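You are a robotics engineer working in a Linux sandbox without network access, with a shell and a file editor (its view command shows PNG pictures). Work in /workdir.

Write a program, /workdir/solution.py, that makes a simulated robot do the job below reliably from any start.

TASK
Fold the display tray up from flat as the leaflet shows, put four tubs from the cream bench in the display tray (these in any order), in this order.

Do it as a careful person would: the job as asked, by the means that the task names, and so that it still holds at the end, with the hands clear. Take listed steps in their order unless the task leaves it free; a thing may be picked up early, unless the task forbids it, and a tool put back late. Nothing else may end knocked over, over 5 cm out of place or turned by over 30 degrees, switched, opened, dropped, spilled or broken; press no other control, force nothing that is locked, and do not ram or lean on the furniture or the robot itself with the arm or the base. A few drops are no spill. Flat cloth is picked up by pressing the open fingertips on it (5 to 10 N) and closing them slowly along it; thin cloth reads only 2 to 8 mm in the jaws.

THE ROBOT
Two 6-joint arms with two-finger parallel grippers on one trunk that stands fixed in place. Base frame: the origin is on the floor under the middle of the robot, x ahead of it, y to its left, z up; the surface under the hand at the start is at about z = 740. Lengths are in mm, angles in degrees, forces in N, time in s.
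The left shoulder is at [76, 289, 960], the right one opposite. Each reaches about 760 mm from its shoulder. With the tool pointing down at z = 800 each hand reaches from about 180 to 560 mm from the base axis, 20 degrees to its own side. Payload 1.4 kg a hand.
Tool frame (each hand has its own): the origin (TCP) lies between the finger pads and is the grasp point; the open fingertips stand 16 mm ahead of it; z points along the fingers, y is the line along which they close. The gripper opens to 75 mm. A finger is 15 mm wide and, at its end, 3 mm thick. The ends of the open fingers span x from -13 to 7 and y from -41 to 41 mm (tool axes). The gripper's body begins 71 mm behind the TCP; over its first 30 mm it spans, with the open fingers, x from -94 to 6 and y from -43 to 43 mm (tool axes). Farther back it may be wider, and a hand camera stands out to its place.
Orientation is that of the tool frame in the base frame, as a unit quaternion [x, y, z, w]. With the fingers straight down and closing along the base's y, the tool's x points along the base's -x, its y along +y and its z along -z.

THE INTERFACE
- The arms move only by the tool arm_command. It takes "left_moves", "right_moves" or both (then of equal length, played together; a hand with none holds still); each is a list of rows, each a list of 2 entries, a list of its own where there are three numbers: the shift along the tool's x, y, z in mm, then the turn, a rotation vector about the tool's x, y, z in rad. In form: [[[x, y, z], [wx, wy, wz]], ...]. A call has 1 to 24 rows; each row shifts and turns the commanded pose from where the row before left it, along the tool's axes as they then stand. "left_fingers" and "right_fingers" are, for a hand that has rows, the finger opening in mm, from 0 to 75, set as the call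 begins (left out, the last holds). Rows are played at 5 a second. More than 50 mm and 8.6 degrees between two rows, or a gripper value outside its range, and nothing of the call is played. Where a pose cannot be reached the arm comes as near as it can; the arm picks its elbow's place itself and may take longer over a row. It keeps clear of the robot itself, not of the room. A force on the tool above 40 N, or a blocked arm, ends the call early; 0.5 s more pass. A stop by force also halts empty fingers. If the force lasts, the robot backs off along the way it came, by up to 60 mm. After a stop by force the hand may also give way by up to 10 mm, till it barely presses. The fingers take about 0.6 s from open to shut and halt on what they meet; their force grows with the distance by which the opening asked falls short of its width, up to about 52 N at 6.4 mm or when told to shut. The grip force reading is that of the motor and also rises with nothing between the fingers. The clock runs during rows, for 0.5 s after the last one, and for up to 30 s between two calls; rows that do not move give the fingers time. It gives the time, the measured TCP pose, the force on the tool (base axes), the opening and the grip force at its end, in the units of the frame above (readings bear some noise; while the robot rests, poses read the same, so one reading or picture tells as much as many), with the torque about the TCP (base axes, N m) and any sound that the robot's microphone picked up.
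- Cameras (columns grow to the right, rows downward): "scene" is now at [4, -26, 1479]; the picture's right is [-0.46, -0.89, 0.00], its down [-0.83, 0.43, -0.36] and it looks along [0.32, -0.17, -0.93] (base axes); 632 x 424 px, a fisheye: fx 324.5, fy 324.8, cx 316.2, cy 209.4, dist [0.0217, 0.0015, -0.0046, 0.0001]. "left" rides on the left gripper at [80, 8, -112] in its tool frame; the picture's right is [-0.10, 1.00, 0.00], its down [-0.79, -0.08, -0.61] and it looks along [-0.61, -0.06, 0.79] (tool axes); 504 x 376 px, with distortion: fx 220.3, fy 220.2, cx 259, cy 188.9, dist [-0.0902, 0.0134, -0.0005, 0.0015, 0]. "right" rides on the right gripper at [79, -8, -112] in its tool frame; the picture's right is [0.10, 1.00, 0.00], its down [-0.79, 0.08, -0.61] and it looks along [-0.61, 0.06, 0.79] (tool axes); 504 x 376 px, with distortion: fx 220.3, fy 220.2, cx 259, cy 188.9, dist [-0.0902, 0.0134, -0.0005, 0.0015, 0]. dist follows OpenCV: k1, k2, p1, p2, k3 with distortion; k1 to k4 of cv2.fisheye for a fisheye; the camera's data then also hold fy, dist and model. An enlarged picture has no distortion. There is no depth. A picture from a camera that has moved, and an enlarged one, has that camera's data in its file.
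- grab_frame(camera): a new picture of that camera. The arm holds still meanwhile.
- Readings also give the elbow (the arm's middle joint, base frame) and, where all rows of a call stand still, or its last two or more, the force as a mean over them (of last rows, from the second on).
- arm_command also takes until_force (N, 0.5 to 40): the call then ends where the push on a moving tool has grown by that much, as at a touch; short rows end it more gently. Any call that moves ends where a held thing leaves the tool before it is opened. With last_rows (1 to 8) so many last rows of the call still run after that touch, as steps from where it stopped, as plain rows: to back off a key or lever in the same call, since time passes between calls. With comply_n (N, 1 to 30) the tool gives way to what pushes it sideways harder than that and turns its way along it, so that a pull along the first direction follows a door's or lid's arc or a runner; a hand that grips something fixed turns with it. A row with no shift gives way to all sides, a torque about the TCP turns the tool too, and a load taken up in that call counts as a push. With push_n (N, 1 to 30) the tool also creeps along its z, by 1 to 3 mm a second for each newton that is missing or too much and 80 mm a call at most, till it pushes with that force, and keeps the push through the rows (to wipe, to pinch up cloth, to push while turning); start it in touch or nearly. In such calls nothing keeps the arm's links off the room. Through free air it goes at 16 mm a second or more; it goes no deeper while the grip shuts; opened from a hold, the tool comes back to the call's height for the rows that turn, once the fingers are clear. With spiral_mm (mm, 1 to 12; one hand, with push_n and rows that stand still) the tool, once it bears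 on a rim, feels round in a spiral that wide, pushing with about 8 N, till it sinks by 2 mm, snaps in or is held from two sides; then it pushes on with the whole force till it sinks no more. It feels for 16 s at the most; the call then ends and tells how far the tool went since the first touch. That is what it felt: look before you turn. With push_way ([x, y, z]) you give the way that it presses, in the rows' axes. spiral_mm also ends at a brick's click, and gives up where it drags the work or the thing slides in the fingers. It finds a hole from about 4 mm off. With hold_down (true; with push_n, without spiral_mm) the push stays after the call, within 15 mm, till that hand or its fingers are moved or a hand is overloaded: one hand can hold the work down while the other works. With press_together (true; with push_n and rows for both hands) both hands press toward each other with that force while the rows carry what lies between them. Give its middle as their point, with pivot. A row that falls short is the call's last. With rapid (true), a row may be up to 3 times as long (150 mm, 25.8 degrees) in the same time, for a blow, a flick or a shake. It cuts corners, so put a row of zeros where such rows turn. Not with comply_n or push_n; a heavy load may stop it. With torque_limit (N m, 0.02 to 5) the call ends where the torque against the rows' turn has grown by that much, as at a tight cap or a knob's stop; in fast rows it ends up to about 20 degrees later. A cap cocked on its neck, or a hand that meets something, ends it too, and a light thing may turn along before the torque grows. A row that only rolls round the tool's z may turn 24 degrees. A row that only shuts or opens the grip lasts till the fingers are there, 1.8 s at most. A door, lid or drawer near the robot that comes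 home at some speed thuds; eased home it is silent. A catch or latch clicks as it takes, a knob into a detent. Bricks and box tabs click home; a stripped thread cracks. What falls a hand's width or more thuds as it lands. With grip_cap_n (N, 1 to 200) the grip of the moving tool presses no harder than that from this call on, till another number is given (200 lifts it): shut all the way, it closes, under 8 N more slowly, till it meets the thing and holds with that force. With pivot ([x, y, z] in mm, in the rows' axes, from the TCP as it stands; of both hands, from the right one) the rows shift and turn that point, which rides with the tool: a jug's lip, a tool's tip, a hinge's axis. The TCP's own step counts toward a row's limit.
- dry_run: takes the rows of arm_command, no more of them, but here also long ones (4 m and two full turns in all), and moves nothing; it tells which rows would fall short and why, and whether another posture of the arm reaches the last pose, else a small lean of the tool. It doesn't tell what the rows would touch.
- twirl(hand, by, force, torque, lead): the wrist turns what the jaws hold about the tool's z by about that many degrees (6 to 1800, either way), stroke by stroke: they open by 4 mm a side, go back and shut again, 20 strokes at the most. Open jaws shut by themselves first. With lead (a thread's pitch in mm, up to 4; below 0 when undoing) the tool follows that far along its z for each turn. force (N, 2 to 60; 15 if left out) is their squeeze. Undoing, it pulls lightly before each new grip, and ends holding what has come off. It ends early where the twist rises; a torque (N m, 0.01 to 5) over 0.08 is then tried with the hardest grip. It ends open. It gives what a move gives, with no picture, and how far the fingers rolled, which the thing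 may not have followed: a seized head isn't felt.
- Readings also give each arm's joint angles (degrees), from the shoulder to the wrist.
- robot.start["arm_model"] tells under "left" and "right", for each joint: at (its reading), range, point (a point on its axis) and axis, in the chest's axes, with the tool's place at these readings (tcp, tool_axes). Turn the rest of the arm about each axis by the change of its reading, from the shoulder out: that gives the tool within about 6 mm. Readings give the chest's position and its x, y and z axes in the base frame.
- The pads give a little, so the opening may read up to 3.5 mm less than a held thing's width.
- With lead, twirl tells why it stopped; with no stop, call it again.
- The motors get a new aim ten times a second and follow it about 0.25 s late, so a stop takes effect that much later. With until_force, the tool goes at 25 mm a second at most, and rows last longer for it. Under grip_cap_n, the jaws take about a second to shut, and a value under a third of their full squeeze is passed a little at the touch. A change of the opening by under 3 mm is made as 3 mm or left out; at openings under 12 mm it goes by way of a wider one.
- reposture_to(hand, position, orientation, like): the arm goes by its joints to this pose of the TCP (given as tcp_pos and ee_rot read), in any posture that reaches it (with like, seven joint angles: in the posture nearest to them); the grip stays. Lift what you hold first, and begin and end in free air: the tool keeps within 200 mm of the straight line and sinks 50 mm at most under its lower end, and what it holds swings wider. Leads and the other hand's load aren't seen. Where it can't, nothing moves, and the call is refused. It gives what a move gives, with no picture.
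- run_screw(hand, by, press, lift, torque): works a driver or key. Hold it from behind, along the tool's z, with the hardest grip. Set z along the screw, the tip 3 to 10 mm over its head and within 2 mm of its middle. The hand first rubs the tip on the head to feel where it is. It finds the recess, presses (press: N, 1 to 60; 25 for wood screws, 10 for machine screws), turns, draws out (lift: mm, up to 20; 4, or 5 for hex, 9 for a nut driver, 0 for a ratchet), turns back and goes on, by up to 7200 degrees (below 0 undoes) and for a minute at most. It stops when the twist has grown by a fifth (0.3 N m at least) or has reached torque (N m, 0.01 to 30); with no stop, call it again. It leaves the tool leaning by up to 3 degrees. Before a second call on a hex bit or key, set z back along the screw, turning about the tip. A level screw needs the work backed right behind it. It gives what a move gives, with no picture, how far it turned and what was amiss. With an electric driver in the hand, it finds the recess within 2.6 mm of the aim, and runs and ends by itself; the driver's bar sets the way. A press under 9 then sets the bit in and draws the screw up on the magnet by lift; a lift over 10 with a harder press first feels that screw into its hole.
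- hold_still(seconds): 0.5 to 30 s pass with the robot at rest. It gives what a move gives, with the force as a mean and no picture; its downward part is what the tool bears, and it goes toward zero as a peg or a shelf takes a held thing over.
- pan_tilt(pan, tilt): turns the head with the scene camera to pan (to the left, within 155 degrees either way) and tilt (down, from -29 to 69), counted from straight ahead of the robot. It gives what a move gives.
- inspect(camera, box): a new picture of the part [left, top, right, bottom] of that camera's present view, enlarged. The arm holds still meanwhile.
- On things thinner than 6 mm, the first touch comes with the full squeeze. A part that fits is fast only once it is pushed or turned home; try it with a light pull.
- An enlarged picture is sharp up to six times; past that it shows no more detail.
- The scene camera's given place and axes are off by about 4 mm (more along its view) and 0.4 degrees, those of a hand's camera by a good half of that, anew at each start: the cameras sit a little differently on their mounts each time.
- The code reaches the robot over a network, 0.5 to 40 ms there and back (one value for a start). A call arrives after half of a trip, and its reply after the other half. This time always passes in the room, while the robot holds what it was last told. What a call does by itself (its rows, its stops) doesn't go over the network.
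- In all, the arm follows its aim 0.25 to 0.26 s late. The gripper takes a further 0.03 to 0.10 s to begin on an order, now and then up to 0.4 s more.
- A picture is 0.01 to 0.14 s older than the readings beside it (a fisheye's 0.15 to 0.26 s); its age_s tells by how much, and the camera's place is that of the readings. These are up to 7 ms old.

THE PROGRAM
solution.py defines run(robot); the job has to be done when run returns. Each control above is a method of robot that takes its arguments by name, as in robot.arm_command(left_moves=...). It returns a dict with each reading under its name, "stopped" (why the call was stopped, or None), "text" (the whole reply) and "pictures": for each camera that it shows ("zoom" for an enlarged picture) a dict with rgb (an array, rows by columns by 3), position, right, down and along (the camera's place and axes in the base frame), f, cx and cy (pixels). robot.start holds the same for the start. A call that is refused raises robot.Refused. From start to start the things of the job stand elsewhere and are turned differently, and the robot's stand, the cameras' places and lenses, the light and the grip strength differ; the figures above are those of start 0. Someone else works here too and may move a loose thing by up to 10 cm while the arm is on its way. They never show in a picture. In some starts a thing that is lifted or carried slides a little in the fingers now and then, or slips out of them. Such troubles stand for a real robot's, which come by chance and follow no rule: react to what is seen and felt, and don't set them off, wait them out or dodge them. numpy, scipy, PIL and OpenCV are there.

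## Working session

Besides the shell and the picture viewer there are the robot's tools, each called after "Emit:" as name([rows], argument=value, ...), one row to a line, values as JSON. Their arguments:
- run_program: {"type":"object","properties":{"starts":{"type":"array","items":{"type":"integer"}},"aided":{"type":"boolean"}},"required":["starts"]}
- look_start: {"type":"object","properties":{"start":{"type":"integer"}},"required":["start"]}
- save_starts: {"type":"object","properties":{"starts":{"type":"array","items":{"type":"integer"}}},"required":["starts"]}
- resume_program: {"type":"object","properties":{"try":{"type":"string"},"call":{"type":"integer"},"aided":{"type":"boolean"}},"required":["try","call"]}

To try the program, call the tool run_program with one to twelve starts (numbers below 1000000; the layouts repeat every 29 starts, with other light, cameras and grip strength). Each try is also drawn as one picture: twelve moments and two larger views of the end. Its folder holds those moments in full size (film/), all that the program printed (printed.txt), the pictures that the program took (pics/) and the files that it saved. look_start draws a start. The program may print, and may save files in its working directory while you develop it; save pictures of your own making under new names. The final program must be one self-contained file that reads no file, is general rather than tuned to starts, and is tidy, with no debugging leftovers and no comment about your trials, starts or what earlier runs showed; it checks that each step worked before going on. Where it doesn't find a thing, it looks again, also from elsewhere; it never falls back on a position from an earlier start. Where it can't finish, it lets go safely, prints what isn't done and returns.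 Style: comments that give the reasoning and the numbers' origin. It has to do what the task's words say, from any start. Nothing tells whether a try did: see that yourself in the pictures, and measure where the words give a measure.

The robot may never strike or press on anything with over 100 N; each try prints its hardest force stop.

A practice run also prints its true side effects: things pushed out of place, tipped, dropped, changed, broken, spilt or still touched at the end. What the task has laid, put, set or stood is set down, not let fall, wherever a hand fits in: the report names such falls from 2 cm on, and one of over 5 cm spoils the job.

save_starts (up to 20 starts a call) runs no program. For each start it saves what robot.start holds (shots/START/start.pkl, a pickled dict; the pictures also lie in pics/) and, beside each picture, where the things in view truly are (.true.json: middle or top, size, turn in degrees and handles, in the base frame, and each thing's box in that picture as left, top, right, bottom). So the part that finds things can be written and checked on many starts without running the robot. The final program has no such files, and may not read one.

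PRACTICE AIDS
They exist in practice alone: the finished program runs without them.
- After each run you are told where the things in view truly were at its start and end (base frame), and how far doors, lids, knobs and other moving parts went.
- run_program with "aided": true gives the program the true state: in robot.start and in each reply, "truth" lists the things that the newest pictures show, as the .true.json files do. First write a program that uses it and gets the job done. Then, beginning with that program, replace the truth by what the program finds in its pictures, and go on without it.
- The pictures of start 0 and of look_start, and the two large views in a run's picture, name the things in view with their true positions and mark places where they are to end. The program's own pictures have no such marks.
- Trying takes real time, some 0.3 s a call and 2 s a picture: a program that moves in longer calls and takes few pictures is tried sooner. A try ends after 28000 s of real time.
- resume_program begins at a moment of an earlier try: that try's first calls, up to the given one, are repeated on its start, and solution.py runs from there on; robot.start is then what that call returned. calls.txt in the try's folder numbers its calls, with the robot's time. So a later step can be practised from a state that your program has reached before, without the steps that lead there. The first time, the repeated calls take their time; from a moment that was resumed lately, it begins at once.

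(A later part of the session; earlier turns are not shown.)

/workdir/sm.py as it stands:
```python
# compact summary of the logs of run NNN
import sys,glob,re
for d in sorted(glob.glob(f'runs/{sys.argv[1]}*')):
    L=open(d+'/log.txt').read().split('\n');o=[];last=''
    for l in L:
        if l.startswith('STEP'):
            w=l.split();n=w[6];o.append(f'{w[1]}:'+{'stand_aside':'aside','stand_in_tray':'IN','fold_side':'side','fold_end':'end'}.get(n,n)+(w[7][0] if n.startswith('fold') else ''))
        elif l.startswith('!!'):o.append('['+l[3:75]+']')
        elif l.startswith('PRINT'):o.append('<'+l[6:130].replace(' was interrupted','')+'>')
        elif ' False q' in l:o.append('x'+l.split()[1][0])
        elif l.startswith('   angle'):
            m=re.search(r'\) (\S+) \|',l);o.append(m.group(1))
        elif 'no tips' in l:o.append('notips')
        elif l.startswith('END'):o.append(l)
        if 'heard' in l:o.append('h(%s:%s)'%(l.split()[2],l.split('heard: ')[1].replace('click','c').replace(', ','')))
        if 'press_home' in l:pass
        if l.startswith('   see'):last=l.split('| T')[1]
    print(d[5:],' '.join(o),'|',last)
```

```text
truly, at the start (base frame, mm): display tray middle [474.0, -37.0, 741.0], turned -108.0 degrees; tub middle [435.0, 224.0, 780.0], turned -76.0 degrees; display tray inside top [478.0, -38.0, 743.0], turned -108.0 degrees; tub middle [410.0, -429.0, 780.0], turned -62.0 degrees; tub middle [539.0, 232.0, 780.0], turned -116.0 degrees; tub middle [403.0, -329.0, 780.0], turned -96.0 degrees; display tray right front ear middle [337.0, -120.0, 741.0], turned to 0.0 degrees (shut 90.0, open 0.0); display tray right inner wall middle [422.0, -195.0, 741.0], turned to 0.0 degrees (shut 90.0, open 0.0); display tray right wall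 top middle [431.0, -170.0, 741.0], turned to 0.0 degrees (shut 90.0, open 0.0); display tray right outer wall middle [439.0, -144.0, 741.0], turned to 0.0 degrees (shut 90.0, open 0.0); display tray front wall middle [374.0, -4.0, 741.0], turned to 0.0 degrees (shut 90.0, open 0.0); display tray right back ear middle [536.0, -185.0, 741.0], turned to 0.0 degrees (shut 90.0, open 0.0); display tray left front ear middle [413.0, 111.0, 741.0], turned to 0.0 degrees (shut 90.0, open 0.0); display tray back wall middle [575.0, -70.0, 741.0], turned to 0.0 degrees (shut 90.0, open 0.0); display tray left outer wall middle [510.0, 70.0, 741.0], turned to 0.0 degrees (shut 90.0, open 0.0); display tray left wall top middle [518.0, 96.0, 741.0], turned to 0.0 degrees (shut 90.0, open 0.0)
truly, at the end (base frame, mm): display tray middle [448.0, -11.0, 741.0], turned -89.0 degrees; tub middle [481.0, -47.0, 783.0], turned -121.0 degrees; display tray inside top [452.0, -11.0, 743.0], turned -89.0 degrees; tub middle [478.0, 33.0, 783.0], turned -147.0 degrees; tub middle [417.0, 26.0, 783.0], turned -105.0 degrees; tub middle [410.0, -46.0, 783.0], turned -36.0 degrees; display tray right front ear middle [405.0, -98.0, 765.0], turned to 89.7 degrees (shut 90.0, open 0.0); display tray right wall top middle [450.0, -97.0, 790.0], turned to 88.3 degrees (shut 90.0, open 0.0); display tray right outer wall middle [450.0, -100.0, 766.0], turned to 89.4 degrees (shut 90.0, open 0.0)
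truly, parts that move: display tray right front ear turns from 90 (shut) to 0 (open) degrees: 0 at the start, -78.8 to 157.3 on the way, 89.7 at the end; display tray right inner wall turns from 90 (shut) to 0 (open) degrees: 0 at the start, 0 to 111.5 on the way, 90.8 at the end; display tray right wall top turns from 90 (shut) to 0 (open) degrees: 0 at the start, 0 to 99.7 on the way, 88.3 at the end; display tray right outer wall turns from 90 (shut) to 0 (open) degrees: 0 at the start, -0.1 to 92.5 on the way, 89.4 at the end; display tray front wall turns from 90 (shut) to 0 (open) degrees: 0 at the start, -0.1 to 161.2 on the way, 89.4 at the end; display tray right back ear turns from 90 (shut) to 0 (open) degrees: 0 at the start, -77.2 to 159.7 on the way, 89.6 at the end; display tray left front ear turns from 90 (shut) to 0 (open) degrees: 0 at the start, -78.8 to 166.1 on the way, 89.7 at the end; display tray back wall turns from 90 (shut) to 0 (open) degrees: 0 at the start, -0.1 to 160.9 on the way, 89.4 at the end
fold_end was interrupted: the edge of the card does not come up
Done: the tray is folded and locked, and the four tubs stand in it.

start 5028: the program ran to its end; ended at 571 s after 391 calls; force stops 0; side effects: none; picture: runs/069_start5028/film.png
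truly, at the start (base frame, mm): display tray middle [484.0, 18.0, 741.0], turned 117.0 degrees; tub middle [261.0, -139.0, 780.0], turned -84.0 degrees; display tray inside top [480.0, 16.0, 743.0], turned 117.0 degrees; tub middle [302.0, 222.0, 780.0], turned -64.0 degrees; tub middle [351.0, -181.0, 780.0], turned -115.0 degrees; tub middle [445.0, 367.0, 780.0], turned -82.0 degrees; display tray back wall middle [390.0, -30.0, 741.0], turned to 0.0 degrees (shut 90.0, open 0.0); display tray right inner wall middle [407.0, 166.0, 741.0], turned to 0.0 degrees (shut 90.0, open 0.0); display tray right wall top middle [419.0, 143.0, 741.0], turned to 0.0 degrees (shut 90.0, open 0.0); display tray right back ear middle [335.0, 78.0, 741.0], turned to 0.0 degrees (shut 90.0, open 0.0); display tray right outer wall middle [432.0, 118.0, 741.0], turned to 0.0 degrees (shut 90.0, open 0.0); display tray left back ear middle [447.0, -138.0, 741.0], turned to 0.0 degrees (shut 90.0, open 0.0); display tray right front ear middle [521.0, 174.0, 741.0], turned to 0.0 degrees (shut 90.0, open 0.0); display tray left outer wall middle [535.0, -82.0, 741.0], turned to 0.0 degrees (shut 90.0, open 0.0); display tray left wall top middle [548.0, -106.0, 741.0], turned to 0.0 degrees (shut 90.0, open 0.0); display tray left inner wall middle [560.0, -130.0, 741.0], turned to 0.0 degrees (shut 90.0, open 0.0)
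truly, at the end (base frame, mm): display tray middle [437.0, 9.0, 741.0], turned 91.0 degrees; tub middle [400.0, -27.0, 783.0], turned -128.0 degrees; display tray inside top [433.0, 9.0, 743.0], turned 91.0 degrees; tub middle [400.0, 44.0, 783.0], turned -21.0 degrees; tub middle [470.0, -27.0, 783.0], turned -89.0 degrees; tub middle [470.0, 49.0, 783.0], turned -174.0 degrees; display tray right back ear middle [390.0, 93.0, 765.0], turned to 89.7 degrees (shut 90.0, open 0.0); display tray left back ear middle [393.0, -77.0, 765.0], turned to 89.7 degrees (shut 90.0, open 0.0); display tray right wall top middle [435.0, 94.0, 790.0], turned to 88.4 degrees (shut 90.0, open 0.0)
truly, parts that move: display tray back wall turns from 90 (shut) to 0 (open) degrees: 0 at the start, -0.1 to 161.3 on the way, 89.4 at the end; display tray right inner wall turns from 90 (shut) to 0 (open) degrees: 0 at the start, 0 to 110.8 on the way, 90.8 at the end; display tray right wall top turns from 90 (shut) to 0 (open) degrees: 0 at the start, 0 to 99.8 on the way, 88.4 at the end; display tray right back ear turns from 90 (shut) to 0 (open) degrees: 0 at the start, -78.8 to 159.2 on the way, 89.7 at the end; display tray right outer wall turns from 90 (shut) to 0 (open) degrees: 0 at the start, -0.1 to 90.5 on the way, 89.4 at the end; display tray left back ear turns from 90 (shut) to 0 (open) degrees: 0 at the start, -78.8 to 167.9 on the way, 89.7 at the end; display tray right front ear turns from 90 (shut) to 0 (open) degrees: 0 at the start, -78.6 to 159.3 on the way, 89.7 at the end; display tray left outer wall turns from 90 (shut) to 0 (open) degrees: 0 at the start, 0 to 91.7 on the way, 89.4 at the end
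swivel was interrupted: a pose is out of reach
Done: the tray is folded and locked, and the four tubs stand in it.

start 6015: the program ran to its end; ended at 544 s after 358 calls; force stops 0; side effects: none; picture: runs/069_start6015/film.png
truly, at the start (base frame, mm): display tray middle [518.0, 43.0, 741.0], turned 71.0 degrees; tub middle [495.0, -245.0, 780.0], turned -111.0 degrees; display tray inside top [514.0, 44.0, 743.0], turned 71.0 degrees; tub middle [591.0, -223.0, 780.0], turned -115.0 degrees; tub middle [418.0, 356.0, 780.0], turned -115.0 degrees; tub middle [535.0, 342.0, 780.0], turned -84.0 degrees; display tray left inner wall middle [465.0, -115.0, 741.0], turned to 0.0 degrees (shut 90.0, open 0.0); display tray right back ear middle [458.0, 191.0, 741.0], turned to 0.0 degrees (shut 90.0, open 0.0)
truly, at the end (base frame, mm): display tray middle [472.0, -4.0, 741.0], turned 89.0 degrees; tub middle [500.0, -45.0, 783.0], turned -94.0 degrees; display tray inside top [468.0, -4.0, 743.0], turned 89.0 degrees; tub middle [429.0, -41.0, 783.0], turned -113.0 degrees; tub middle [504.0, 36.0, 783.0], turned -170.0 degrees; tub middle [437.0, 37.0, 783.0], turned -120.0 degrees; display tray left back ear middle [425.0, -88.0, 765.0], turned to 89.7 degrees (shut 90.0, open 0.0); display tray left wall top middle [470.0, -90.0, 790.0], turned to 89.0 degrees (shut 90.0, open 0.0)
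truly, parts that move: display tray left inner wall turns from 90 (shut) to 0 (open) degrees: 0 at the start, 0 to 111.2 on the way, 90.1 at the end; display tray right back ear turns from 90 (shut) to 0 (open) degrees: 0 at the start, -77 to 162.6 on the way, 89.7 at the end; display tray left outer wall turns from 90 (shut) to 0 (open) degrees: 0 at the start, 0 to 92.8 on the way, 89.4 at the end; display tray left wall top turns from 90 (shut) to 0 (open) degrees: 0 at the start, 0 to 99.5 on the way, 89 at the end; display tray left back ear turns from 90 (shut) to 0 (open) degrees: 0 at the start, -77 to 160 on the way, 89.7 at the end; display tray back wall turns from 90 (shut) to 0 (open) degrees: 0 at the start, -0.1 to 160.8 on the way, 89.4 at the end; display tray left front ear turns from 90 (shut) to 0 (open) degrees: 0 at the start, -76.1 to 160.6 on the way, 89.6 at the end; display tray front wall turns from 90 (shut) to 0 (open) degrees: 0 at the start, -0.1 to 160.6 on the way, 89.4 at the end
Done: the tray is folded and locked, and the four tubs stand in it.

start 7011: the program ran to its end; ended at 548 s after 369 calls; force stops 0; side effects: none; picture: runs/069_start7011/film.png
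truly, at the start (base frame, mm): display tray middle [503.0, 55.0, 741.0], turned -106.0 degrees; tub middle [391.0, 382.0, 780.0], turned -65.0 degrees; display tray inside top [507.0, 54.0, 743.0], turned -106.0 degrees; tub middle [328.0, 222.0, 780.0], turned -98.0 degrees; tub middle [353.0, -188.0, 780.0], turned -78.0 degrees; tub middle [531.0, -198.0, 780.0], turned -85.0 degrees; display tray left front ear middle [437.0, 201.0, 741.0], turned to 0.0 degrees (shut 90.0, open 0.0); display tray front wall middle [401.0, 85.0, 741.0], turned to 0.0 degrees (shut 90.0, open 0.0); display tray left outer wall middle [534.0, 163.0, 741.0], turned to 0.0 degrees (shut 90.0, open 0.0); display tray left wall top middle [542.0, 189.0, 741.0], turned to 0.0 degrees (shut 90.0, open 0.0); display tray left inner wall middle [550.0, 215.0, 741.0], turned to 0.0 degrees (shut 90.0, open 0.0); display tray right front ear middle [369.0, -32.0, 741.0], turned to 0.0 degrees (shut 90.0, open 0.0); display tray right outer wall middle [471.0, -53.0, 741.0], turned to 0.0 degrees (shut 90.0, open 0.0); display tray left back ear middle [637.0, 143.0, 741.0], turned to 0.0 degrees (shut 90.0, open 0.0); display tray right wall top middle [464.0, -79.0, 741.0], turned to 0.0 degrees (shut 90.0, open 0.0); display tray back wall middle [604.0, 26.0, 741.0], turned to 0.0 degrees (shut 90.0, open 0.0)
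truly, at the end (base frame, mm): display tray middle [433.0, -11.0, 741.0], turned -88.0 degrees; tub middle [467.0, 22.0, 783.0], turned -51.0 degrees; display tray inside top [437.0, -11.0, 743.0], turned -88.0 degrees; tub middle [393.0, -45.0, 783.0], turned -108.0 degrees; tub middle [466.0, -49.0, 783.0], turned -65.0 degrees; tub middle [393.0, 24.0, 783.0], turned -88.0 degrees; display tray right front ear middle [391.0, -98.0, 765.0], turned to 89.7 degrees (shut 90.0, open 0.0); display tray right wall top middle [436.0, -97.0, 789.0], turned to 93.0 degrees (shut 90.0, open 0.0); display tray left front ear middle [385.0, 72.0, 765.0], turned to 89.7 degrees (shut 90.0, open 0.0); display tray right outer wall middle [436.0, -100.0, 766.0], turned to 89.4 degrees (shut 90.0, open 0.0)
truly, parts that move: display tray left front ear turns from 90 (shut) to 0 (open) degrees: 0 at the start, -78.3 to 161.6 on the way, 89.7 at the end; display tray front wall turns from 90 (shut) to 0 (open) degrees: 0 at the start, -0.1 to 161.1 on the way, 89.4 at the end; display tray left outer wall turns from 90 (shut) to 0 (open) degrees: 0 at the start, 0 to 90.5 on the way, 89.4 at the end; display tray left wall top turns from 90 (shut) to 0 (open) degrees: 0 at the start, -0.1 to 99.9 on the way, 87.2 at the end; display tray left inner wall turns from 90 (shut) to 0 (open) degrees: 0 at the start, 0 to 110.4 on the way, 92 at the end; display tray right front ear turns from 90 (shut) to 0 (open) degrees: 0 at the start, -78.3 to 159.1 on the way, 89.7 at the end; display tray right outer wall turns from 90 (shut) to 0 (open) degrees: 0 at the start, -0.1 to 92.9 on the way, 89.4 at the end; display tray left back ear turns from 90 (shut) to 0 (open) degrees: 0 at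 the start, -78.6 to 165 on the way, 89.7 at the end
Done: the tray is folded and locked, and the four tubs stand in it.

start 8027: the program ran to its end; ended at 604 s after 412 calls; force stops 1, the hardest at 40 N; side effects: none; picture: runs/069_start8027/film.png
truly, at the start (base frame, mm): display tray middle [445.0, -43.0, 741.0], turned 117.0 degrees; tub middle [373.0, 314.0, 780.0], turned -72.0 degrees; display tray inside top [441.0, -45.0, 743.0], turned 117.0 degrees; tub middle [371.0, -327.0, 780.0], turned -101.0 degrees; tub middle [573.0, 258.0, 780.0], turned -125.0 degrees; tub middle [516.0, -294.0, 780.0], turned -53.0 degrees; display tray left back ear middle [408.0, -199.0, 741.0], turned to 0.0 degrees (shut 90.0, open 0.0); display tray right inner wall middle [368.0, 105.0, 741.0], turned to 0.0 degrees (shut 90.0, open 0.0); display tray right wall top middle [381.0, 81.0, 741.0], turned to 0.0 degrees (shut 90.0, open 0.0); display tray right back ear middle [296.0, 17.0, 741.0], turned to 0.0 degrees (shut 90.0, open 0.0); display tray back wall middle [351.0, -92.0, 741.0], turned to 0.0 degrees (shut 90.0, open 0.0); display tray right outer wall middle [393.0, 57.0, 741.0], turned to 0.0 degrees (shut 90.0, open 0.0); display tray left outer wall middle [497.0, -143.0, 741.0], turned to 0.0 degrees (shut 90.0, open 0.0); display tray left wall top middle [509.0, -168.0, 741.0], turned to 0.0 degrees (shut 90.0, open 0.0); display tray left inner wall middle [521.0, -191.0, 741.0], turned to 0.0 degrees (shut 90.0, open 0.0); display tray right front ear middle [482.0, 113.0, 741.0], turned to 0.0 degrees (shut 90.0, open 0.0)
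truly, at the end (base frame, mm): display tray middle [442.0, -7.0, 741.0], turned -88.0 degrees; tub middle [472.0, 29.0, 783.0], turned -49.0 degrees; display tray inside top [446.0, -6.0, 743.0], turned -88.0 degrees; tub middle [406.0, -39.0, 783.0], turned -100.0 degrees; tub middle [475.0, -45.0, 783.0], turned -24.0 degrees; tub middle [403.0, 29.0, 783.0], turned -129.0 degrees; display tray right front ear middle [400.0, -94.0, 765.0], turned to 89.7 degrees (shut 90.0, open 0.0); display tray right wall top middle [445.0, -92.0, 790.0], turned to 88.8 degrees (shut 90.0, open 0.0); display tray right outer wall middle [445.0, -95.0, 766.0], turned to 89.4 degrees (shut 90.0, open 0.0)
truly, parts that move: display tray left back ear turns from 90 (shut) to 0 (open) degrees: 0 at the start, -77.5 to 165.8 on the way, 89.7 at the end; display tray right inner wall turns from 90 (shut) to 0 (open) degrees: 0 at the start, 0 to 110.2 on the way, 90.3 at the end; display tray right wall top turns from 90 (shut) to 0 (open) degrees: 0 at the start, 0 to 99.8 on the way, 88.8 at the end; display tray right back ear turns from 90 (shut) to 0 (open) degrees: 0 at the start, -77.5 to 160.5 on the way, 89.6 at the end; display tray back wall turns from 90 (shut) to 0 (open) degrees: 0 at the start, -0.1 to 160.9 on the way, 89.4 at the end; display tray right outer wall turns from 90 (shut) to 0 (open) degrees: 0 at the start, 0 to 92.9 on the way, 89.4 at the end; display tray left outer wall turns from 90 (shut) to 0 (open) degrees: 0 at the start, 0 to 90.5 on the way, 89.4 at the end; display tray left wall top turns from 90 (shut) to 0 (open) degrees: 0 at the start, -0.8 to 100 on the way, 84.1 at the end
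drag was interrupted: stopped in row 12 (right hand): the force on the tool passed its limit at 40 N (the readings are from after the stop); the commanded pose is now the measured one
Done: the tray is folded and locked, and the four tubs stand in it.

start 9015: the program ran to its end; ended at 549 s after 364 calls; force stops 0; side effects: none; picture: runs/069_start9015/film.png
truly, at the start (base frame, mm): display tray middle [438.0, 89.0, 741.0], turned 129.0 degrees; tub middle [315.0, 339.0, 780.0], turned -85.0 degrees; display tray inside top [435.0, 87.0, 743.0], turned 129.0 degrees; tub middle [387.0, -214.0, 780.0], turned -84.0 degrees; tub middle [489.0, -302.0, 780.0], turned -123.0 degrees; tub middle [547.0, 288.0, 780.0], turned -133.0 degrees; display tray left back ear middle [432.0, -71.0, 741.0], turned to 0.0 degrees (shut 90.0, open 0.0); display tray back wall middle [355.0, 23.0, 741.0], turned to 0.0 degrees (shut 90.0, open 0.0); display tray right back ear middle [280.0, 119.0, 741.0], turned to 0.0 degrees (shut 90.0, open 0.0); display tray right wall top middle [350.0, 198.0, 741.0], turned to 0.0 degrees (shut 90.0, open 0.0); display tray right inner wall middle [334.0, 219.0, 741.0], turned to 0.0 degrees (shut 90.0, open 0.0); display tray right outer wall middle [367.0, 177.0, 741.0], turned to 0.0 degrees (shut 90.0, open 0.0); display tray left outer wall middle [508.0, 1.0, 741.0], turned to 0.0 degrees (shut 90.0, open 0.0); display tray left wall top middle [525.0, -20.0, 741.0], turned to 0.0 degrees (shut 90.0, open 0.0); display tray left inner wall middle [542.0, -41.0, 741.0], turned to 0.0 degrees (shut 90.0, open 0.0); display tray right front ear middle [443.0, 249.0, 741.0], turned to 0.0 degrees (shut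 90.0, open 0.0)
truly, at the end (base frame, mm): display tray middle [427.0, -9.0, 741.0], turned -88.0 degrees; tub middle [389.0, -42.0, 783.0], turned -157.0 degrees; display tray inside top [431.0, -9.0, 743.0], turned -88.0 degrees; tub middle [462.0, -46.0, 783.0], turned -72.0 degrees; tub middle [455.0, 25.0, 783.0], turned -71.0 degrees; tub middle [391.0, 27.0, 783.0], turned -105.0 degrees; display tray right front ear middle [385.0, -96.0, 765.0], turned to 89.7 degrees (shut 90.0, open 0.0); display tray right wall top middle [430.0, -94.0, 790.0], turned to 85.1 degrees (shut 90.0, open 0.0); display tray right outer wall middle [430.0, -98.0, 766.0], turned to 89.4 degrees (shut 90.0, open 0.0); display tray right inner wall middle [430.0, -91.0, 766.0], turned to 94.0 degrees (shut 90.0, open 0.0)
truly, parts that move: display tray left back ear turns from 90 (shut) to 0 (open) degrees: 0 at the start, -77.7 to 170.3 on the way, 89.7 at the end; display tray back wall turns from 90 (shut) to 0 (open) degrees: 0 at the start, -0.1 to 161.2 on the way, 89.4 at the end; display tray right back ear turns from 90 (shut) to 0 (open) degrees: 0 at the start, -78.8 to 160.3 on the way, 89.6 at the end; display tray right wall top turns from 90 (shut) to 0 (open) degrees: 0 at the start, 0 to 99.7 on the way, 85.1 at the end; display tray right inner wall turns from 90 (shut) to 0 (open) degrees: 0 at the start, 0 to 110.2 on the way, 94 at the end; display tray right outer wall turns from 90 (shut) to 0 (open) degrees: 0 at the start, 0 to 92.3 on the way, 89.4 at the end; display tray left outer wall turns from 90 (shut) to 0 (open) degrees: 0 at the start, 0 to 90.6 on the way, 89.4 at the end; display tray left wall top turns from 90 (shut) to 0 (open) degrees: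 0 at the start, 0 to 100 on the way, 85.6 at the end
Done: the tray is folded and locked, and the four tubs stand in it.

start 10031: the program ran to its end; ended at 542 s after 372 calls; force stops 0; side effects: none; picture: runs/069_start10031/film.png
truly, at the start (base frame, mm): display tray middle [445.0, -42.0, 741.0], turned -52.0 degrees; tub middle [501.0, -373.0, 780.0], turned -97.0 degrees; display tray inside top [448.0, -40.0, 743.0], turned -52.0 degrees; tub middle [360.0, 208.0, 780.0], turned -113.0 degrees; tub middle [402.0, -282.0, 780.0], turned -127.0 degrees; tub middle [366.0, 294.0, 780.0], turned -100.0 degrees; display tray left inner wall middle [341.0, 88.0, 741.0], turned to 0.0 degrees (shut 90.0, open 0.0); display tray left wall top middle [358.0, 67.0, 741.0], turned to 0.0 degrees (shut 90.0, open 0.0); display tray left outer wall middle [375.0, 46.0, 741.0], turned to 0.0 degrees (shut 90.0, open 0.0); display tray left front ear middle [288.0, -12.0, 741.0], turned to 0.0 degrees (shut 90.0, open 0.0); display tray left back ear middle [451.0, 118.0, 741.0], turned to 0.0 degrees (shut 90.0, open 0.0); display tray front wall middle [362.0, -108.0, 741.0], turned to 0.0 degrees (shut 90.0, open 0.0); display tray right front ear middle [439.0, -202.0, 741.0], turned to 0.0 degrees (shut 90.0, open 0.0); display tray back wall middle [528.0, 23.0, 741.0], turned to 0.0 degrees (shut 90.0, open 0.0); display tray right outer wall middle [515.0, -130.0, 741.0], turned to 0.0 degrees (shut 90.0, open 0.0); display tray right wall top middle [532.0, -152.0, 741.0], turned to 0.0 degrees (shut 90.0, open 0.0)
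truly, at the end (base frame, mm): display tray middle [439.0, -11.0, 741.0], turned 92.0 degrees; tub middle [402.0, 25.0, 783.0], turned -106.0 degrees; display tray inside top [435.0, -11.0, 743.0], turned 92.0 degrees; tub middle [477.0, -48.0, 783.0], turned -102.0 degrees; tub middle [401.0, -43.0, 783.0], turned -123.0 degrees; tub middle [472.0, 20.0, 783.0], turned -41.0 degrees; display tray left back ear middle [398.0, -98.0, 765.0], turned to 89.7 degrees (shut 90.0, open 0.0); display tray left wall top middle [443.0, -96.0, 790.0], turned to 84.7 degrees (shut 90.0, open 0.0); display tray left outer wall middle [443.0, -100.0, 766.0], turned to 89.4 degrees (shut 90.0, open 0.0)
truly, parts that move: display tray left inner wall turns from 90 (shut) to 0 (open) degrees: 0 at the start, 0 to 112.1 on the way, 94.4 at the end; display tray left wall top turns from 90 (shut) to 0 (open) degrees: 0 at the start, 0 to 99.7 on the way, 84.7 at the end; display tray left outer wall turns from 90 (shut) to 0 (open) degrees: 0 at the start, 0 to 92.5 on the way, 89.4 at the end; display tray left front ear turns from 90 (shut) to 0 (open) degrees: 0 at the start, -78.3 to 159.9 on the way, 89.6 at the end; display tray left back ear turns from 90 (shut) to 0 (open) degrees: 0 at the start, -78.3 to 159 on the way, 89.7 at the end; display tray front wall turns from 90 (shut) to 0 (open) degrees: 0 at the start, -0.1 to 161.1 on the way, 89.4 at the end; display tray right front ear turns from 90 (shut) to 0 (open) degrees: 0 at the start, -78.3 to 164.2 on the way, 89.7 at the end; display tray back wall turns from 90 (shut) to 0 (open) degrees: 0 at the start, -0.1 to 161.1 on the way, 89.4 at the end
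Done: the tray is folded and locked, and the four tubs stand in it.

start 11018: the program ran to its end; ended at 858 s after 638 calls; force stops 1, the hardest at 40 N; side effects: crisp tub3 broken; picture: runs/069_start11018/film.png
truly, at the start (base frame, mm): display tray middle [419.0, 18.0, 741.0], turned -115.0 degrees; tub middle [465.0, 268.0, 780.0], turned -114.0 degrees; display tray inside top [422.0, 16.0, 743.0], turned -115.0 degrees; tub middle [282.0, 250.0, 780.0], turned -101.0 degrees; tub middle [456.0, -306.0, 780.0], turned -77.0 degrees; tub middle [305.0, -270.0, 780.0], turned -100.0 degrees; display tray front wall middle [323.0, 62.0, 741.0], turned to 0.0 degrees (shut 90.0, open 0.0); display tray left front ear middle [375.0, 172.0, 741.0], turned to 0.0 degrees (shut 90.0, open 0.0); display tray left outer wall middle [466.0, 120.0, 741.0], turned to 0.0 degrees (shut 90.0, open 0.0); display tray left wall top middle [477.0, 145.0, 741.0], turned to 0.0 degrees (shut 90.0, open 0.0); display tray right front ear middle [273.0, -49.0, 741.0], turned to 0.0 degrees (shut 90.0, open 0.0); display tray left inner wall middle [488.0, 169.0, 741.0], turned to 0.0 degrees (shut 90.0, open 0.0); display tray right outer wall middle [371.0, -84.0, 741.0], turned to 0.0 degrees (shut 90.0, open 0.0); display tray right wall top middle [360.0, -109.0, 741.0], turned to 0.0 degrees (shut 90.0, open 0.0); display tray back wall middle [514.0, -27.0, 741.0], turned to 0.0 degrees (shut 90.0, open 0.0); display tray right inner wall middle [349.0, -134.0, 741.0], turned to 0.0 degrees (shut 90.0, open 0.0)
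truly, at the end (base frame, mm): display tray middle [438.0, -6.0, 741.0], turned -88.0 degrees; tub middle [415.0, 41.0, 767.0], turned -97.0 degrees; display tray inside top [442.0, -5.0, 743.0], turned -88.0 degrees; tub middle [465.0, -48.0, 783.0], turned -21.0 degrees; tub middle [479.0, 25.0, 762.0], turned 172.0 degrees; tub middle [576.0, -169.0, 764.0], turned -105.0 degrees; display tray left wall top middle [435.0, 80.0, 790.0], turned to 88.4 degrees (shut 90.0, open 0.0); display tray right wall top middle [440.0, -91.0, 789.0], turned to 93.7 degrees (shut 90.0, open 0.0); display tray right front ear middle [395.0, -92.0, 765.0], turned to 89.7 degrees (shut 90.0, open 0.0); display tray left front ear middle [390.0, 78.0, 765.0], turned to 89.7 degrees (shut 90.0, open 0.0); display tray left outer wall middle [435.0, 83.0, 766.0], turned to 89.4 degrees (shut 90.0, open 0.0); display tray right outer wall middle [440.0, -94.0, 766.0], turned to 89.4 degrees (shut 90.0, open 0.0); display tray left inner wall middle [435.0, 76.0, 766.0], turned to 90.7 degrees (shut 90.0, open 0.0); display tray right inner wall middle [440.0, -87.0, 765.0], turned to 85.4 degrees (shut 90.0, open 0.0); display tray front wall middle [356.0, -8.0, 766.0], turned to 89.5 degrees (shut 90.0, open 0.0); display tray back wall middle [519.0, -3.0, 766.0], turned to 89.5 degrees (shut 90.0, open 0.0)
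truly, parts that move: display tray front wall turns from 90 (shut) to 0 (open) degrees: 0 at the start, -0.1 to 161.1 on the way, 89.5 at the end; display tray left front ear turns from 90 (shut) to 0 (open) degrees: 0 at the start, -77.5 to 162 on the way, 89.7 at the end; display tray left outer wall turns from 90 (shut) to 0 (open) degrees: 0 at the start, 0 to 90.5 on the way, 89.4 at the end; display tray left wall top turns from 90 (shut) to 0 (open) degrees: 0 at the start, 0 to 100 on the way, 88.4 at the end; display tray right front ear turns from 90 (shut) to 0 (open) degrees: 0 at the start, -78.3 to 159.6 on the way, 89.7 at the end; display tray left inner wall turns from 90 (shut) to 0 (open) degrees: 0 at the start, -1.5 to 109.5 on the way, 90.7 at the end; display tray right outer wall turns from 90 (shut) to 0 (open) degrees: 0 at the start, 0 to 92.8 on the way, 89.4 at the end; display tray right wall top turns from 90 (shut) to 0 (open) degrees: 0 at the start, 0 to 99.3 on the way, 93.7 at the end
drag was interrupted: stopped in row 11 (left hand): the force on the tool passed its limit at 40 N (the readings are from after the stop); the commanded pose is now the measured one
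stand_in_tray was interrupted: the tub is not where it was
stand_in_tray was interrupted: the tub is not where it was
Stopped, because stand_in_tray did not succeed. Not done: 4 of the tubs.

start 12034: the program ran to its end; ended at 554 s after 378 calls; force stops 0; side effects: none; picture: runs/069_start12034/film.png
truly, at the start (base frame, mm): display tray middle [492.0, -66.0, 741.0], turned -94.0 degrees; tub middle [339.0, -258.0, 780.0], turned -119.0 degrees; display tray inside top [496.0, -67.0, 743.0], turned -94.0 degrees; tub middle [301.0, -342.0, 780.0], turned -90.0 degrees; tub middle [296.0, 257.0, 780.0], turned -56.0 degrees; tub middle [455.0, 282.0, 780.0], turned -61.0 degrees; display tray left front ear middle [397.0, 63.0, 741.0], turned to 0.0 degrees (shut 90.0, open 0.0); display tray front wall middle [387.0, -58.0, 741.0], turned to 0.0 degrees (shut 90.0, open 0.0); display tray right front ear middle [379.0, -180.0, 741.0], turned to 0.0 degrees (shut 90.0, open 0.0); display tray left wall top middle [503.0, 73.0, 741.0], turned to 0.0 degrees (shut 90.0, open 0.0); display tray left inner wall middle [505.0, 100.0, 741.0], turned to 0.0 degrees (shut 90.0, open 0.0); display tray left outer wall middle [500.0, 46.0, 741.0], turned to 0.0 degrees (shut 90.0, open 0.0); display tray right outer wall middle [484.0, -178.0, 741.0], turned to 0.0 degrees (shut 90.0, open 0.0); display tray right wall top middle [482.0, -206.0, 741.0], turned to 0.0 degrees (shut 90.0, open 0.0); display tray right inner wall middle [480.0, -233.0, 741.0], turned to 0.0 degrees (shut 90.0, open 0.0); display tray left back ear middle [605.0, 47.0, 741.0], turned to 0.0 degrees (shut 90.0, open 0.0)
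truly, at the end (base frame, mm): display tray middle [439.0, -2.0, 741.0], turned -88.0 degrees; tub middle [399.0, 32.0, 783.0], turned -65.0 degrees; display tray inside top [443.0, -1.0, 743.0], turned -88.0 degrees; tub middle [473.0, -38.0, 783.0], turned -102.0 degrees; tub middle [405.0, -37.0, 783.0], turned -71.0 degrees; tub middle [471.0, 32.0, 783.0], turned -31.0 degrees; display tray right front ear middle [397.0, -89.0, 765.0], turned to 89.7 degrees (shut 90.0, open 0.0); display tray right wall top middle [442.0, -87.0, 790.0], turned to 86.4 degrees (shut 90.0, open 0.0); display tray left front ear middle [390.0, 82.0, 765.0], turned to 89.7 degrees (shut 90.0, open 0.0); display tray right outer wall middle [442.0, -90.0, 766.0], turned to 89.4 degrees (shut 90.0, open 0.0)
truly, parts that move: display tray left front ear turns from 90 (shut) to 0 (open) degrees: 0 at the start, -78.9 to 166.1 on the way, 89.7 at the end; display tray front wall turns from 90 (shut) to 0 (open) degrees: 0 at the start, -0.1 to 161.4 on the way, 89.4 at the end; display tray right front ear turns from 90 (shut) to 0 (open) degrees: 0 at the start, -78.9 to 160.3 on the way, 89.7 at the end; display tray left wall top turns from 90 (shut) to 0 (open) degrees: 0 at the start, -0.9 to 100 on the way, 93.9 at the end; display tray left inner wall turns from 90 (shut) to 0 (open) degrees: 0 at the start, -0.6 to 109.4 on the way, 85.3 at the end; display tray left outer wall turns from 90 (shut) to 0 (open) degrees: 0 at the start, 0 to 90.6 on the way, 89.4 at the end; display tray right outer wall turns from 90 (shut) to 0 (open) degrees: 0 at the start, 0 to 92.6 on the way, 89.4 at the end; display tray right wall top turns from 90 (shut) to 0 (open) degrees: 0 at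 the start, 0 to 99.8 on the way, 86.4 at the end
Done: the tray is folded and locked, and the four tubs stand in it.
```

```bash
cd /workdir; python3 sm.py 069; awk '/STEP.*stand_in_tray/{p=1} p' runs/069_start11018/log.txt | cut -c1-210 | head -90
```

```text
069_start10031 5:calibrate 38:aside 54:aside 67:aside 80:drag 89:drag 98:sider 84 85 81 140:sidel 82 88 80 182:swivel 193:endr h(tuck:cc) 260:endl h(tuck:cc) 312:IN 327:IN 342:IN 357:IN 372:None <Done: the tray is folded and locked, and the four tubs stand in it.> END t 542 real 896 |  (439,-11,741|-88) lbe=90 low=89 lwt=85
069_start1016 5:calibrate 38:aside 51:aside 64:aside [pick stopped in row 5 (left hand): the force on the tool passed its limi] <stand_aside: stopped in row 5 (left hand): the force on the tool passed its limit at 47 N (the readings are > 75:aside 88:drag [drag stopped in row 9 (right hand): the force on the tool passed its lim] <drag: stopped in row 9 (right hand): the force on the tool passed its limit at 40 N (the readings are from a> xs 101:drag 110:drag 119:sider 86 87 82 162:sidel 84 88 78 204:swivel 215:endr h(tuck:cc) 288:endl h(tuck:cc) 340:IN 355:IN 371:IN 386:IN 401:None <Done: the tray is folded and locked, and the four tubs stand in it.> END t 585 real 954 |  (450,0,741|-89) low=89 lwt=91
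069_start11018 5:calibrate 38:aside 51:aside 64:aside 77:aside 90:drag [drag stopped in row 11 (left hand): the force on the tool passed its lim] <drag: stopped in row 11 (left hand): the force on the tool passed its limit at 40 N (the readings are from a> xs 103:drag 112:drag 121:sider 82 86 80 163:sidel 82 86 78 205:swivel 216:endr h(tuck:cc) 267:endl h(tuck:cc) 325:IN 348:IN 374:IN h(put_down:crack) 399:IN 424:IN 452:IN <stand_in_tray: the tub is not where it was> 474:IN 502:IN <stand_in_tray: the tub is not where it was> 524:IN 552:IN 580:IN 608:IN 636:IN <Stopped, because stand_in_tray did not succeed. Not done: 4 of the tubs.> END t 858 real 1255 |  (438,-6,741|-88) lfe=90 row=89 rwt=94
069_start12034 5:calibrate 38:aside 51:aside 67:aside 80:drag xs 90:drag 99:drag 108:sider 84 86 81 150:sidel 83 90 78 192:swivel 203:endr h(tuck:cc) 260:endl h(tuck:cc) 318:IN 333:IN 348:IN 363:IN 378:None <Done: the tray is folded and locked, and the four tubs stand in it.> END t 554 real 942 |  (439,-2,741|-88) lfe=90 row=89 rwt=86
069_start2034 5:calibrate 38:aside 51:aside 64:aside 77:aside 90:drag xs 100:drag 109:sider 83 88 82 151:sidel 86 88 81 194:swivel 205:endr h(tuck:cc) 270:endl h(tuck:cc) 336:IN 351:IN 366:IN 381:IN 396:None <Done: the tray is folded and locked, and the four tubs stand in it.> END t 582 real 972 |  (449,-15,741|-90) lwt=88 rwt=91
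069_start3022 5:calibrate 38:aside 51:aside 64:aside 80:drag 89:drag 98:sider 86 [fold_ear stopped in row 16 (left hand): the force on the tool passed its] <fold_side: stopped in row 16 (left hand): the force on the tool passed its limit at 40 N (the readings are f> 131:sider 85 82 159:sidel 84 87 80 202:swivel 213:endr h(tuck:cc) 278:endl h(tuck:cc) 338:IN 353:IN 368:IN 383:IN 398:None <Done: the tray is folded and locked, and the four tubs stand in it.> END t 593 real 989 |  (451,-7,741|-90) low=89 lwt=92 rwt=94
069_start4038 5:calibrate 38:aside 51:aside 64:aside 77:drag 86:drag 95:sider 84 87 81 137:sidel 82 88 78 179:swivel 190:endr h(tuck:cc) 249:endl <fold_end: the edge of the card does not come up> 287:endl h(tuck:cc) 339:IN 354:IN 370:IN 385:IN 400:None <Done: the tray is folded and locked, and the four tubs stand in it.> END t 600 real 1000 |  (448,-11,741|-89) rfe=90 row=89 rwt=88
069_start5028 5:calibrate 38:aside 51:aside 64:aside 77:drag 86:drag 95:sider 86 86 82 138:sidel 82 84 79 180:swivel [swivel a pose is out of reach ['left hand out of reach, approached as fa] <swivel: a pose is out of reach> [back_off a pose is out of reach ['left hand out of reach, approached as ] 198:endr h(tuck:cc) 271:endl h(tuck:cc) 330:IN 345:IN 361:IN 376:IN 391:None <Done: the tray is folded and locked, and the four tubs stand in it.> END t 571 real 931 |  (437,9,741|-89) lbe=90 rwt=88
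069_start6015 5:calibrate 38:aside 51:aside 64:drag 73:drag 82:sider 84 85 82 125:sidel 82 88 78 175:swivel xs 187:endr h(tuck:cc) 246:endl h(tuck:cc) 297:IN 312:IN 328:IN 343:IN 358:None <Done: the tray is folded and locked, and the four tubs stand in it.> END t 543 real 864 |  (472,-4,741|89) lbe=90 lwt=89
069_start7011 5:calibrate 38:aside 51:aside 64:aside 77:drag 86:drag 95:drag 104:sider 84 85 82 146:sidel 82 84 80 188:swivel 199:endr h(tuck:cc) 250:endl h(tuck:cc) 309:IN 324:IN 339:IN 354:IN 369:None <Done: the tray is folded and locked, and the four tubs stand in it.> END t 548 real 880 |  (433,-11,741|-88) lfe=90 row=89 rwt=93
069_start8027 5:calibrate 38:aside 51:aside 64:aside 77:aside 90:drag [drag stopped in row 12 (right hand): the force on the tool passed its li] <drag: stopped in row 12 (right hand): the force on the tool passed its limit at 40 N (the readings are from > xs 103:drag 112:drag 121:sider 84 86 80 163:sidel 82 84 79 205:swivel 216:endr h(tuck:cc) 281:endl h(tuck:cc) 349:IN 364:IN 382:IN 397:IN 412:None <Done: the tray is folded and locked, and the four tubs stand in it.> END t 603 real 981 |  (442,-7,741|-88) row=89 rwt=89
069_start9015 5:calibrate 38:aside 51:aside 67:aside 80:drag 89:drag 98:sider 85 88 81 141:sidel 83 88 80 183:swivel 194:endr h(tuck:cc) 253:endl h(tuck:cc) 304:IN 319:IN 334:IN 349:IN 364:None <Done: the tray is folded and locked, and the four tubs stand in it.> END t 549 real 877 |  (427,-9,741|-88) riw=94 row=89 rwt=85
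STEP 325 t 474 real 773 stand_in_tray site [430.   0.]
 326   476 approach    r [352.5   2.4 118. ] L [-1  5] e [ 0.9 -1.1 -1.1] F [-1 -5  0] w 74.9 0.0
   tubs right [ 443.9 -359.8] -> [ 445.7 -363.1] | T  (464,365,780) (345,-361,780) (449,-359,780) (339,363,780)
 329   478 pick        r [355.5   2.2  48.6] L [-1  4] e [ 0.5 -2.9 -1.5] F [ 0 -1  2] w 74.9 0.0
 330   482 pick        r [356.2   3.9  46.2] L [-1  5] e [ 1.2 -1.5 -3.9] F [-1 -1  0] w 45.2 16.4
 331   485 transfer    r [ 34.7  37.8 110.4] L [-2  5] e [-1.3  1.4 -1.7] F [ 3 -6 -1] w 45.2 15.9
   astray 0 False
 333   486 put_down    r [36.6 33.4 59.1] L [-3  4] e [ 0.4 -2.7 -2. ] F [0 0 0] w 45.2 16.3
 334   488 put_down    r [37.2 33.6 48.1] L [-3  4] e [-0.8 -1.5  3.1] F [ 3 -6  9] w 45.2 16.1
 335   490 put_down    r [37.4 32.7 49. ] L [-3  4] e [-0.6 -2.3  4. ] F [-2  3  0] w 60.1 0.0
 336   491 put_down    r [ 35.8  37.1 116.3] L [-2  5] e [-0.3  0.9 -2.8] F [ 2 -4 -2] w 60.1 0.0
   see scene True q 0.68 m 2 [436.5  -8.5] -89.1 [86 83 87 87 80 87 89 90 90 91 90 90] | T (438,-6,741|-88) lfe=90 rfe=90 row=89 rwt=94
   astray 0 False
   found [ 339.  -361.4] [341.5 360.5] [464.8 360.8] filled 0 | T  (464,365,780) (345,-361,780) (469,-41,783) (339,363,780)
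   found [ 339.  -361.4] [341.5 360.5] [464.8 360.8] filled 0 | T  (464,365,780) (345,-361,780) (469,-41,783) (339,363,780)
   found [ 339.  -361.4] [341.5 360.5] [464.8 360.8] filled 0 | T  (464,365,780) (345,-361,780) (469,-41,783) (339,363,780)
STEP 348 t 505 real 819 stand_in_tray site [430.   0.]
 349   507 approach    r [ 349.4 -107.   118.3] L [-1  4] e [-2.  -4.9 -0.7] F [ 2  4 -1] w 74.9 0.1
   tubs right [ 339.  -361.4] -> [ 339.1 -363.6] | T  (464,365,780) (345,-361,780) (469,-41,783) (339,363,780)
 352   510 pick        r [ 352.2 -106.    48.2] L [0 4] e [-1.4 -4.  -1.8] F [0 0 2] w 74.9 0.0
 353   513 pick        r [ 352.8 -103.    47.2] L [-1  5] e [-0.9 -1.2 -2.9] F [-1  0  2] w 46.8 16.2
 355   520 transfer    r [ 33.7  35.4 111.7] L [6 0] e [-2.1 -0.6 -1.4] F [ 5 -7 -1] w 46.8 16.3
   astray 0 False
 357   521 put_down    r [35.5 34.  61.3] L [5 0] e [-0.4 -1.9 -0.9] F [-1  0  2] w 46.8 16.4
 358   522 put_down    r [35.  33.4 50. ] L [5 0] e [-1.2 -0.4  4.1] F [ 1 -1 12] w 46.8 16.4
 359   523 put_down    r [34.8 33.7 43.1] L [ 5 -1] e [-1.4 -0.  -2.9] F [ 5 -6  0] w 59.7 0.0
 360   524 put_down    r [ 34.2  36.8 114.1] L [5 0] e [-1.7  0.7 -4.9] F [ 2 -4 -1] w 59.7 0.0
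   see scene True q 0.67 m 1 [436.7  -8.3] -89.1 [86 83 87 87 81 87 89 90 90 91 90 90] | T (438,-5,741|-88) lfe=90 rfe=90 row=89 rwt=94
   astray 0 False
   found [341.3 360.5] [465.1 360.5] filled 0 | T  (464,365,780) (474,-43,783) (477,23,766 T90) (339,363,780)
   found [341.3 360.5] [465.1 360.5] filled 0 | T  (464,365,780) (474,-43,783) (477,23,766 T90) (339,363,780)
   found [341.3 360.5] [465.1 360.5] filled 0 | T  (464,365,780) (474,-43,783) (477,23,766 T90) (339,363,780)
STEP 374 t 542 real 868 stand_in_tray site [430.   0.]
 375   544 approach    l [367.4  35.  118.2] L [-1  9] e [-1.2 -2.1 -0.9] F [-1 -3  0] w 74.9 0.1
   tubs left [465.1 360.5] -> [470.2 361.8] | T  (464,365,780) (474,-43,783) (477,23,766 T90) (339,363,780)
 378   546 pick        l [369.5  41.2  50. ] L [-1 10] e [-0.3 -1.1 -0.1] F [0 0 2] w 74.9 0.0
 379   549 pick        l [369.8  43.7  48.4] L [-1 10] e [ 0.1  1.3 -1.8] F [-1 -5  1] w 46.8 16.1
 380   553 transfer    l [ 31.3  40.5 115. ] L [6 9] e [-2.2  1.1  0.6] F [ 4 -7 -1] w 46.8 16.5
   astray 0 False
 382   554 put_down    l [36.6 31.9 76.8] L [5 7] e [ 2.8 -7.2 13.5] F [ 1 -5 22] w 46.8 17.4 heard: crack
 383   556 put_down    l [38.4 29.1 61.2] L [5 6] e [ 3.3 -8.3 14.1] F [ 1 -6 23] w 46.8 17.0
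 384   557 put_down    l [34.2 36.8 46.2] L [6 8] e [-0.7 -1.  -1.1] F [ 4 -7  2] w 59.7 0.1
 385   558 put_down    l [ 32.2  39.3 112.9] L [6 8] e [-1.4 -0.1 -6.3] F [ 0  1 -2] w 59.7 0.1
   see scene True q 0.69 m 2 [436.6  -8.4] -89.1 [86 84 87 87 81 87 89 90 90 91 90 90] | T (438,-6,741|-88) lfe=90 row=89 rwt=94
   astray 0 False
   found [341.4 360.7] filled 0 | T  (411,43,767 T90) (474,-43,783) (479,22,762 T90) (339,363,780)
   found [341.4 360.7] filled 0 | T  (411,43,767 T90) (474,-43,783) (479,22,762 T90) (339,363,780)
   found [341.4 360.7] filled 0 | T  (411,43,767 T90) (474,-43,783) (479,22,762 T90) (339,363,780)
STEP 399 t 575 real 918 stand_in_tray site [430.   0.]
 400   577 approach    l [369.1 -90.8 120.2] L [-2  9] e [-1.9 -3.9  1.2] F [1 4 0] w 74.9 0.1
   tubs left [341.4 360.7] -> [344.6 362. ] | T  (411,43,767 T90) (474,-43,783) (479,22,762 T90) (339,363,780)
 403   579 pick        l [370.8 -85.4  49.7] L [-2  9] e [-1.5 -1.9 -0.4] F [1 0 1] w 74.9 0.1
 404   583 pick        l [371.9 -82.5  48.5] L [-2 10] e [-0.4  0.8 -1.7] F [ 0 -1  3] w 46.8 16.2
 405   587 transfer    l [ 30.6  43.2 115.3] L [6 9] e [-3.2  4.2  0.6] F [ 3 -6 -2] w 46.8 16.5
   astray 0 False
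 407   588 put_down    l [25.4 53.5 81.4] L [ 8 12] e [-7.7 14.1 17.3] F [ 2  1 25] w 47.2 18.1
 408   589 put_down    l [24.  59.3 67. ] L [ 8 13] e [-10.3  21.3  18.9] F [ 1  3 27] w 47.2 19.2
 409   591 put_down    l [34.8 40.1 45.7] L [6 8] e [-0.5  2.7 -1.7] F [-5  6  4] w 60.1 0.1
 410   592 put_down    l [ 31.9  44.  119.4] L [6 9] e [-1.9  5.   0. ] F [ 3 -7 -1] w 60.1 0.0
   see scene True q 0.68 m 1 [436.5  -8.3] -89.1 [86 84 87 87 81 87 89 90 90 91 90 90] | T (438,-6,741|-88) lfe=90 row=89 rwt=94
   astray 0 False
   found [ 557.6 -165.6] filled 0 | T  (415,41,767 T90) (474,-43,783) (479,22,762 T90) (576,-169,764 T90)
   found [ 557.6 -165.6] filled 0 | T  (415,41,767 T90) (474,-43,783) (479,22,762 T90) (576,-169,764 T90)
   found [ 557.6 -165.6] filled 0 | T  (415,41,767 T90) (474,-43,783) (479,22,762 T90) (576,-169,764 T90)
STEP 424 t 609 real 965 stand_in_tray site [430.   0.]
 425   611 approach    r [157.7 121.8 116.9] L [ 4 14] e [-0.5 -0.8 -2.6] F [0 1 2] w 74.9 0.1
   tubs right [ 557.6 -165.6] -> [478.5 -38.7] | T  (415,41,767 T90) (474,-43,783) (479,22,762 T90) (576,-169,764 T90)
 428   614 approach    r [ 30.1  41.8 116.4] L [5 8] e [ 0.5 -2.  -2.8] F [-5  7  0] w 74.9 0.0
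   tubs right [478.5 -38.7] -> [479.  -41.8] [ 552.8 -164.8] | T  (415,41,767 T90) (474,-43,783) (479,22,762 T90) (576,-169,764 T90)
 431   616 pick        r [32.9 41.3 48.6] L [5 8] e [ 0.3 -2.9 -1.6] F [-1  0  2] w 74.9 0.1
 432   619 pick        r [31.8 43.  47. ] L [5 8] e [-0.9 -1.3 -3.2] F [-1  1  0] w 46.4 16.4
 433   620 transfer    r [ 34.6  37.2 109.7] L [5 8] e [-0.2 -0.5 -3.3] F [-5  7  0] w 46.4 16.3
   astray 0 False
 435   622 put_down    r [35.  34.9 60.4] L [5 8] e [ 0.1 -2.7 -1.6] F [1 0 1] w 46.4 17.0
 436   623 put_down    r [35.3 33.  46. ] L [5 8] e [-0.8 -2.5  0.1] F [ 2 -3  5] w 46.4 16.7
 437   624 put_down    r [35.7 33.2 42.7] L [5 8] e [-0.5 -2.3 -3.2] F [ 4 -7  0] w 60.5 0.1
 438   626 put_down    r [ 34.4  36.6 117.2] L [5 8] e [-0.5 -1.1 -2. ] F [-2  4 -2] w 60.5 0.1
   see scene True q 0.69 m 1 [436.8  -8.3] -89.1 [86 84 87 87 81 87 89 90 90 91 90 90] | T (438,-5,741|-88) lfe=90 row=89 rwt=94
   astray 0 False
   found [ 558.4 -165. ] filled 0 | T  (415,41,767 T90) (464,-47,783) (479,26,762 T90) (576,-169,764 T90)
   found [ 558.4 -165. ] filled 0 | T  (415,41,767 T90) (464,-47,783) (479,26,762 T90) (576,-169,764 T90)
   found [ 558.4 -165. ] filled 0 | T  (415,41,767 T90) (464,-47,783) (479,26,762 T90) (576,-169,764 T90)
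STEP 452 t 642 real 1009 stand_in_tray site [430.   0.]
 453   645 approach    r [157.6 122.5 119.4] L [ 4 14] e [-0.  -0.6 -0.1] F [ 1 -7  0] w 74.9 0.0
   tubs right [ 558.4 -165. ] -> [471.  -39.5] [ 559.5 -180.7] | T  (415,41,767 T90) (464,-47,783) (479,26,762 T90) (576,-169,764 T90)
 456   646 approach    r [174.4 123.1 117.3] L [ 3 14] e [ 1.  -0.8 -2.2] F [-2 10  0] w 74.9 0.0
   tubs right [ 559.5 -180.7] -> | T  (415,41,767 T90) (464,-47,783) (479,26,762 T90) (576,-169,764 T90)
PRINT stand_in_tray was interrupted: the tub is not where it was
reposture right [0.2 0.  0. ] None
reposture left [0.2 0.  0.1] None
```

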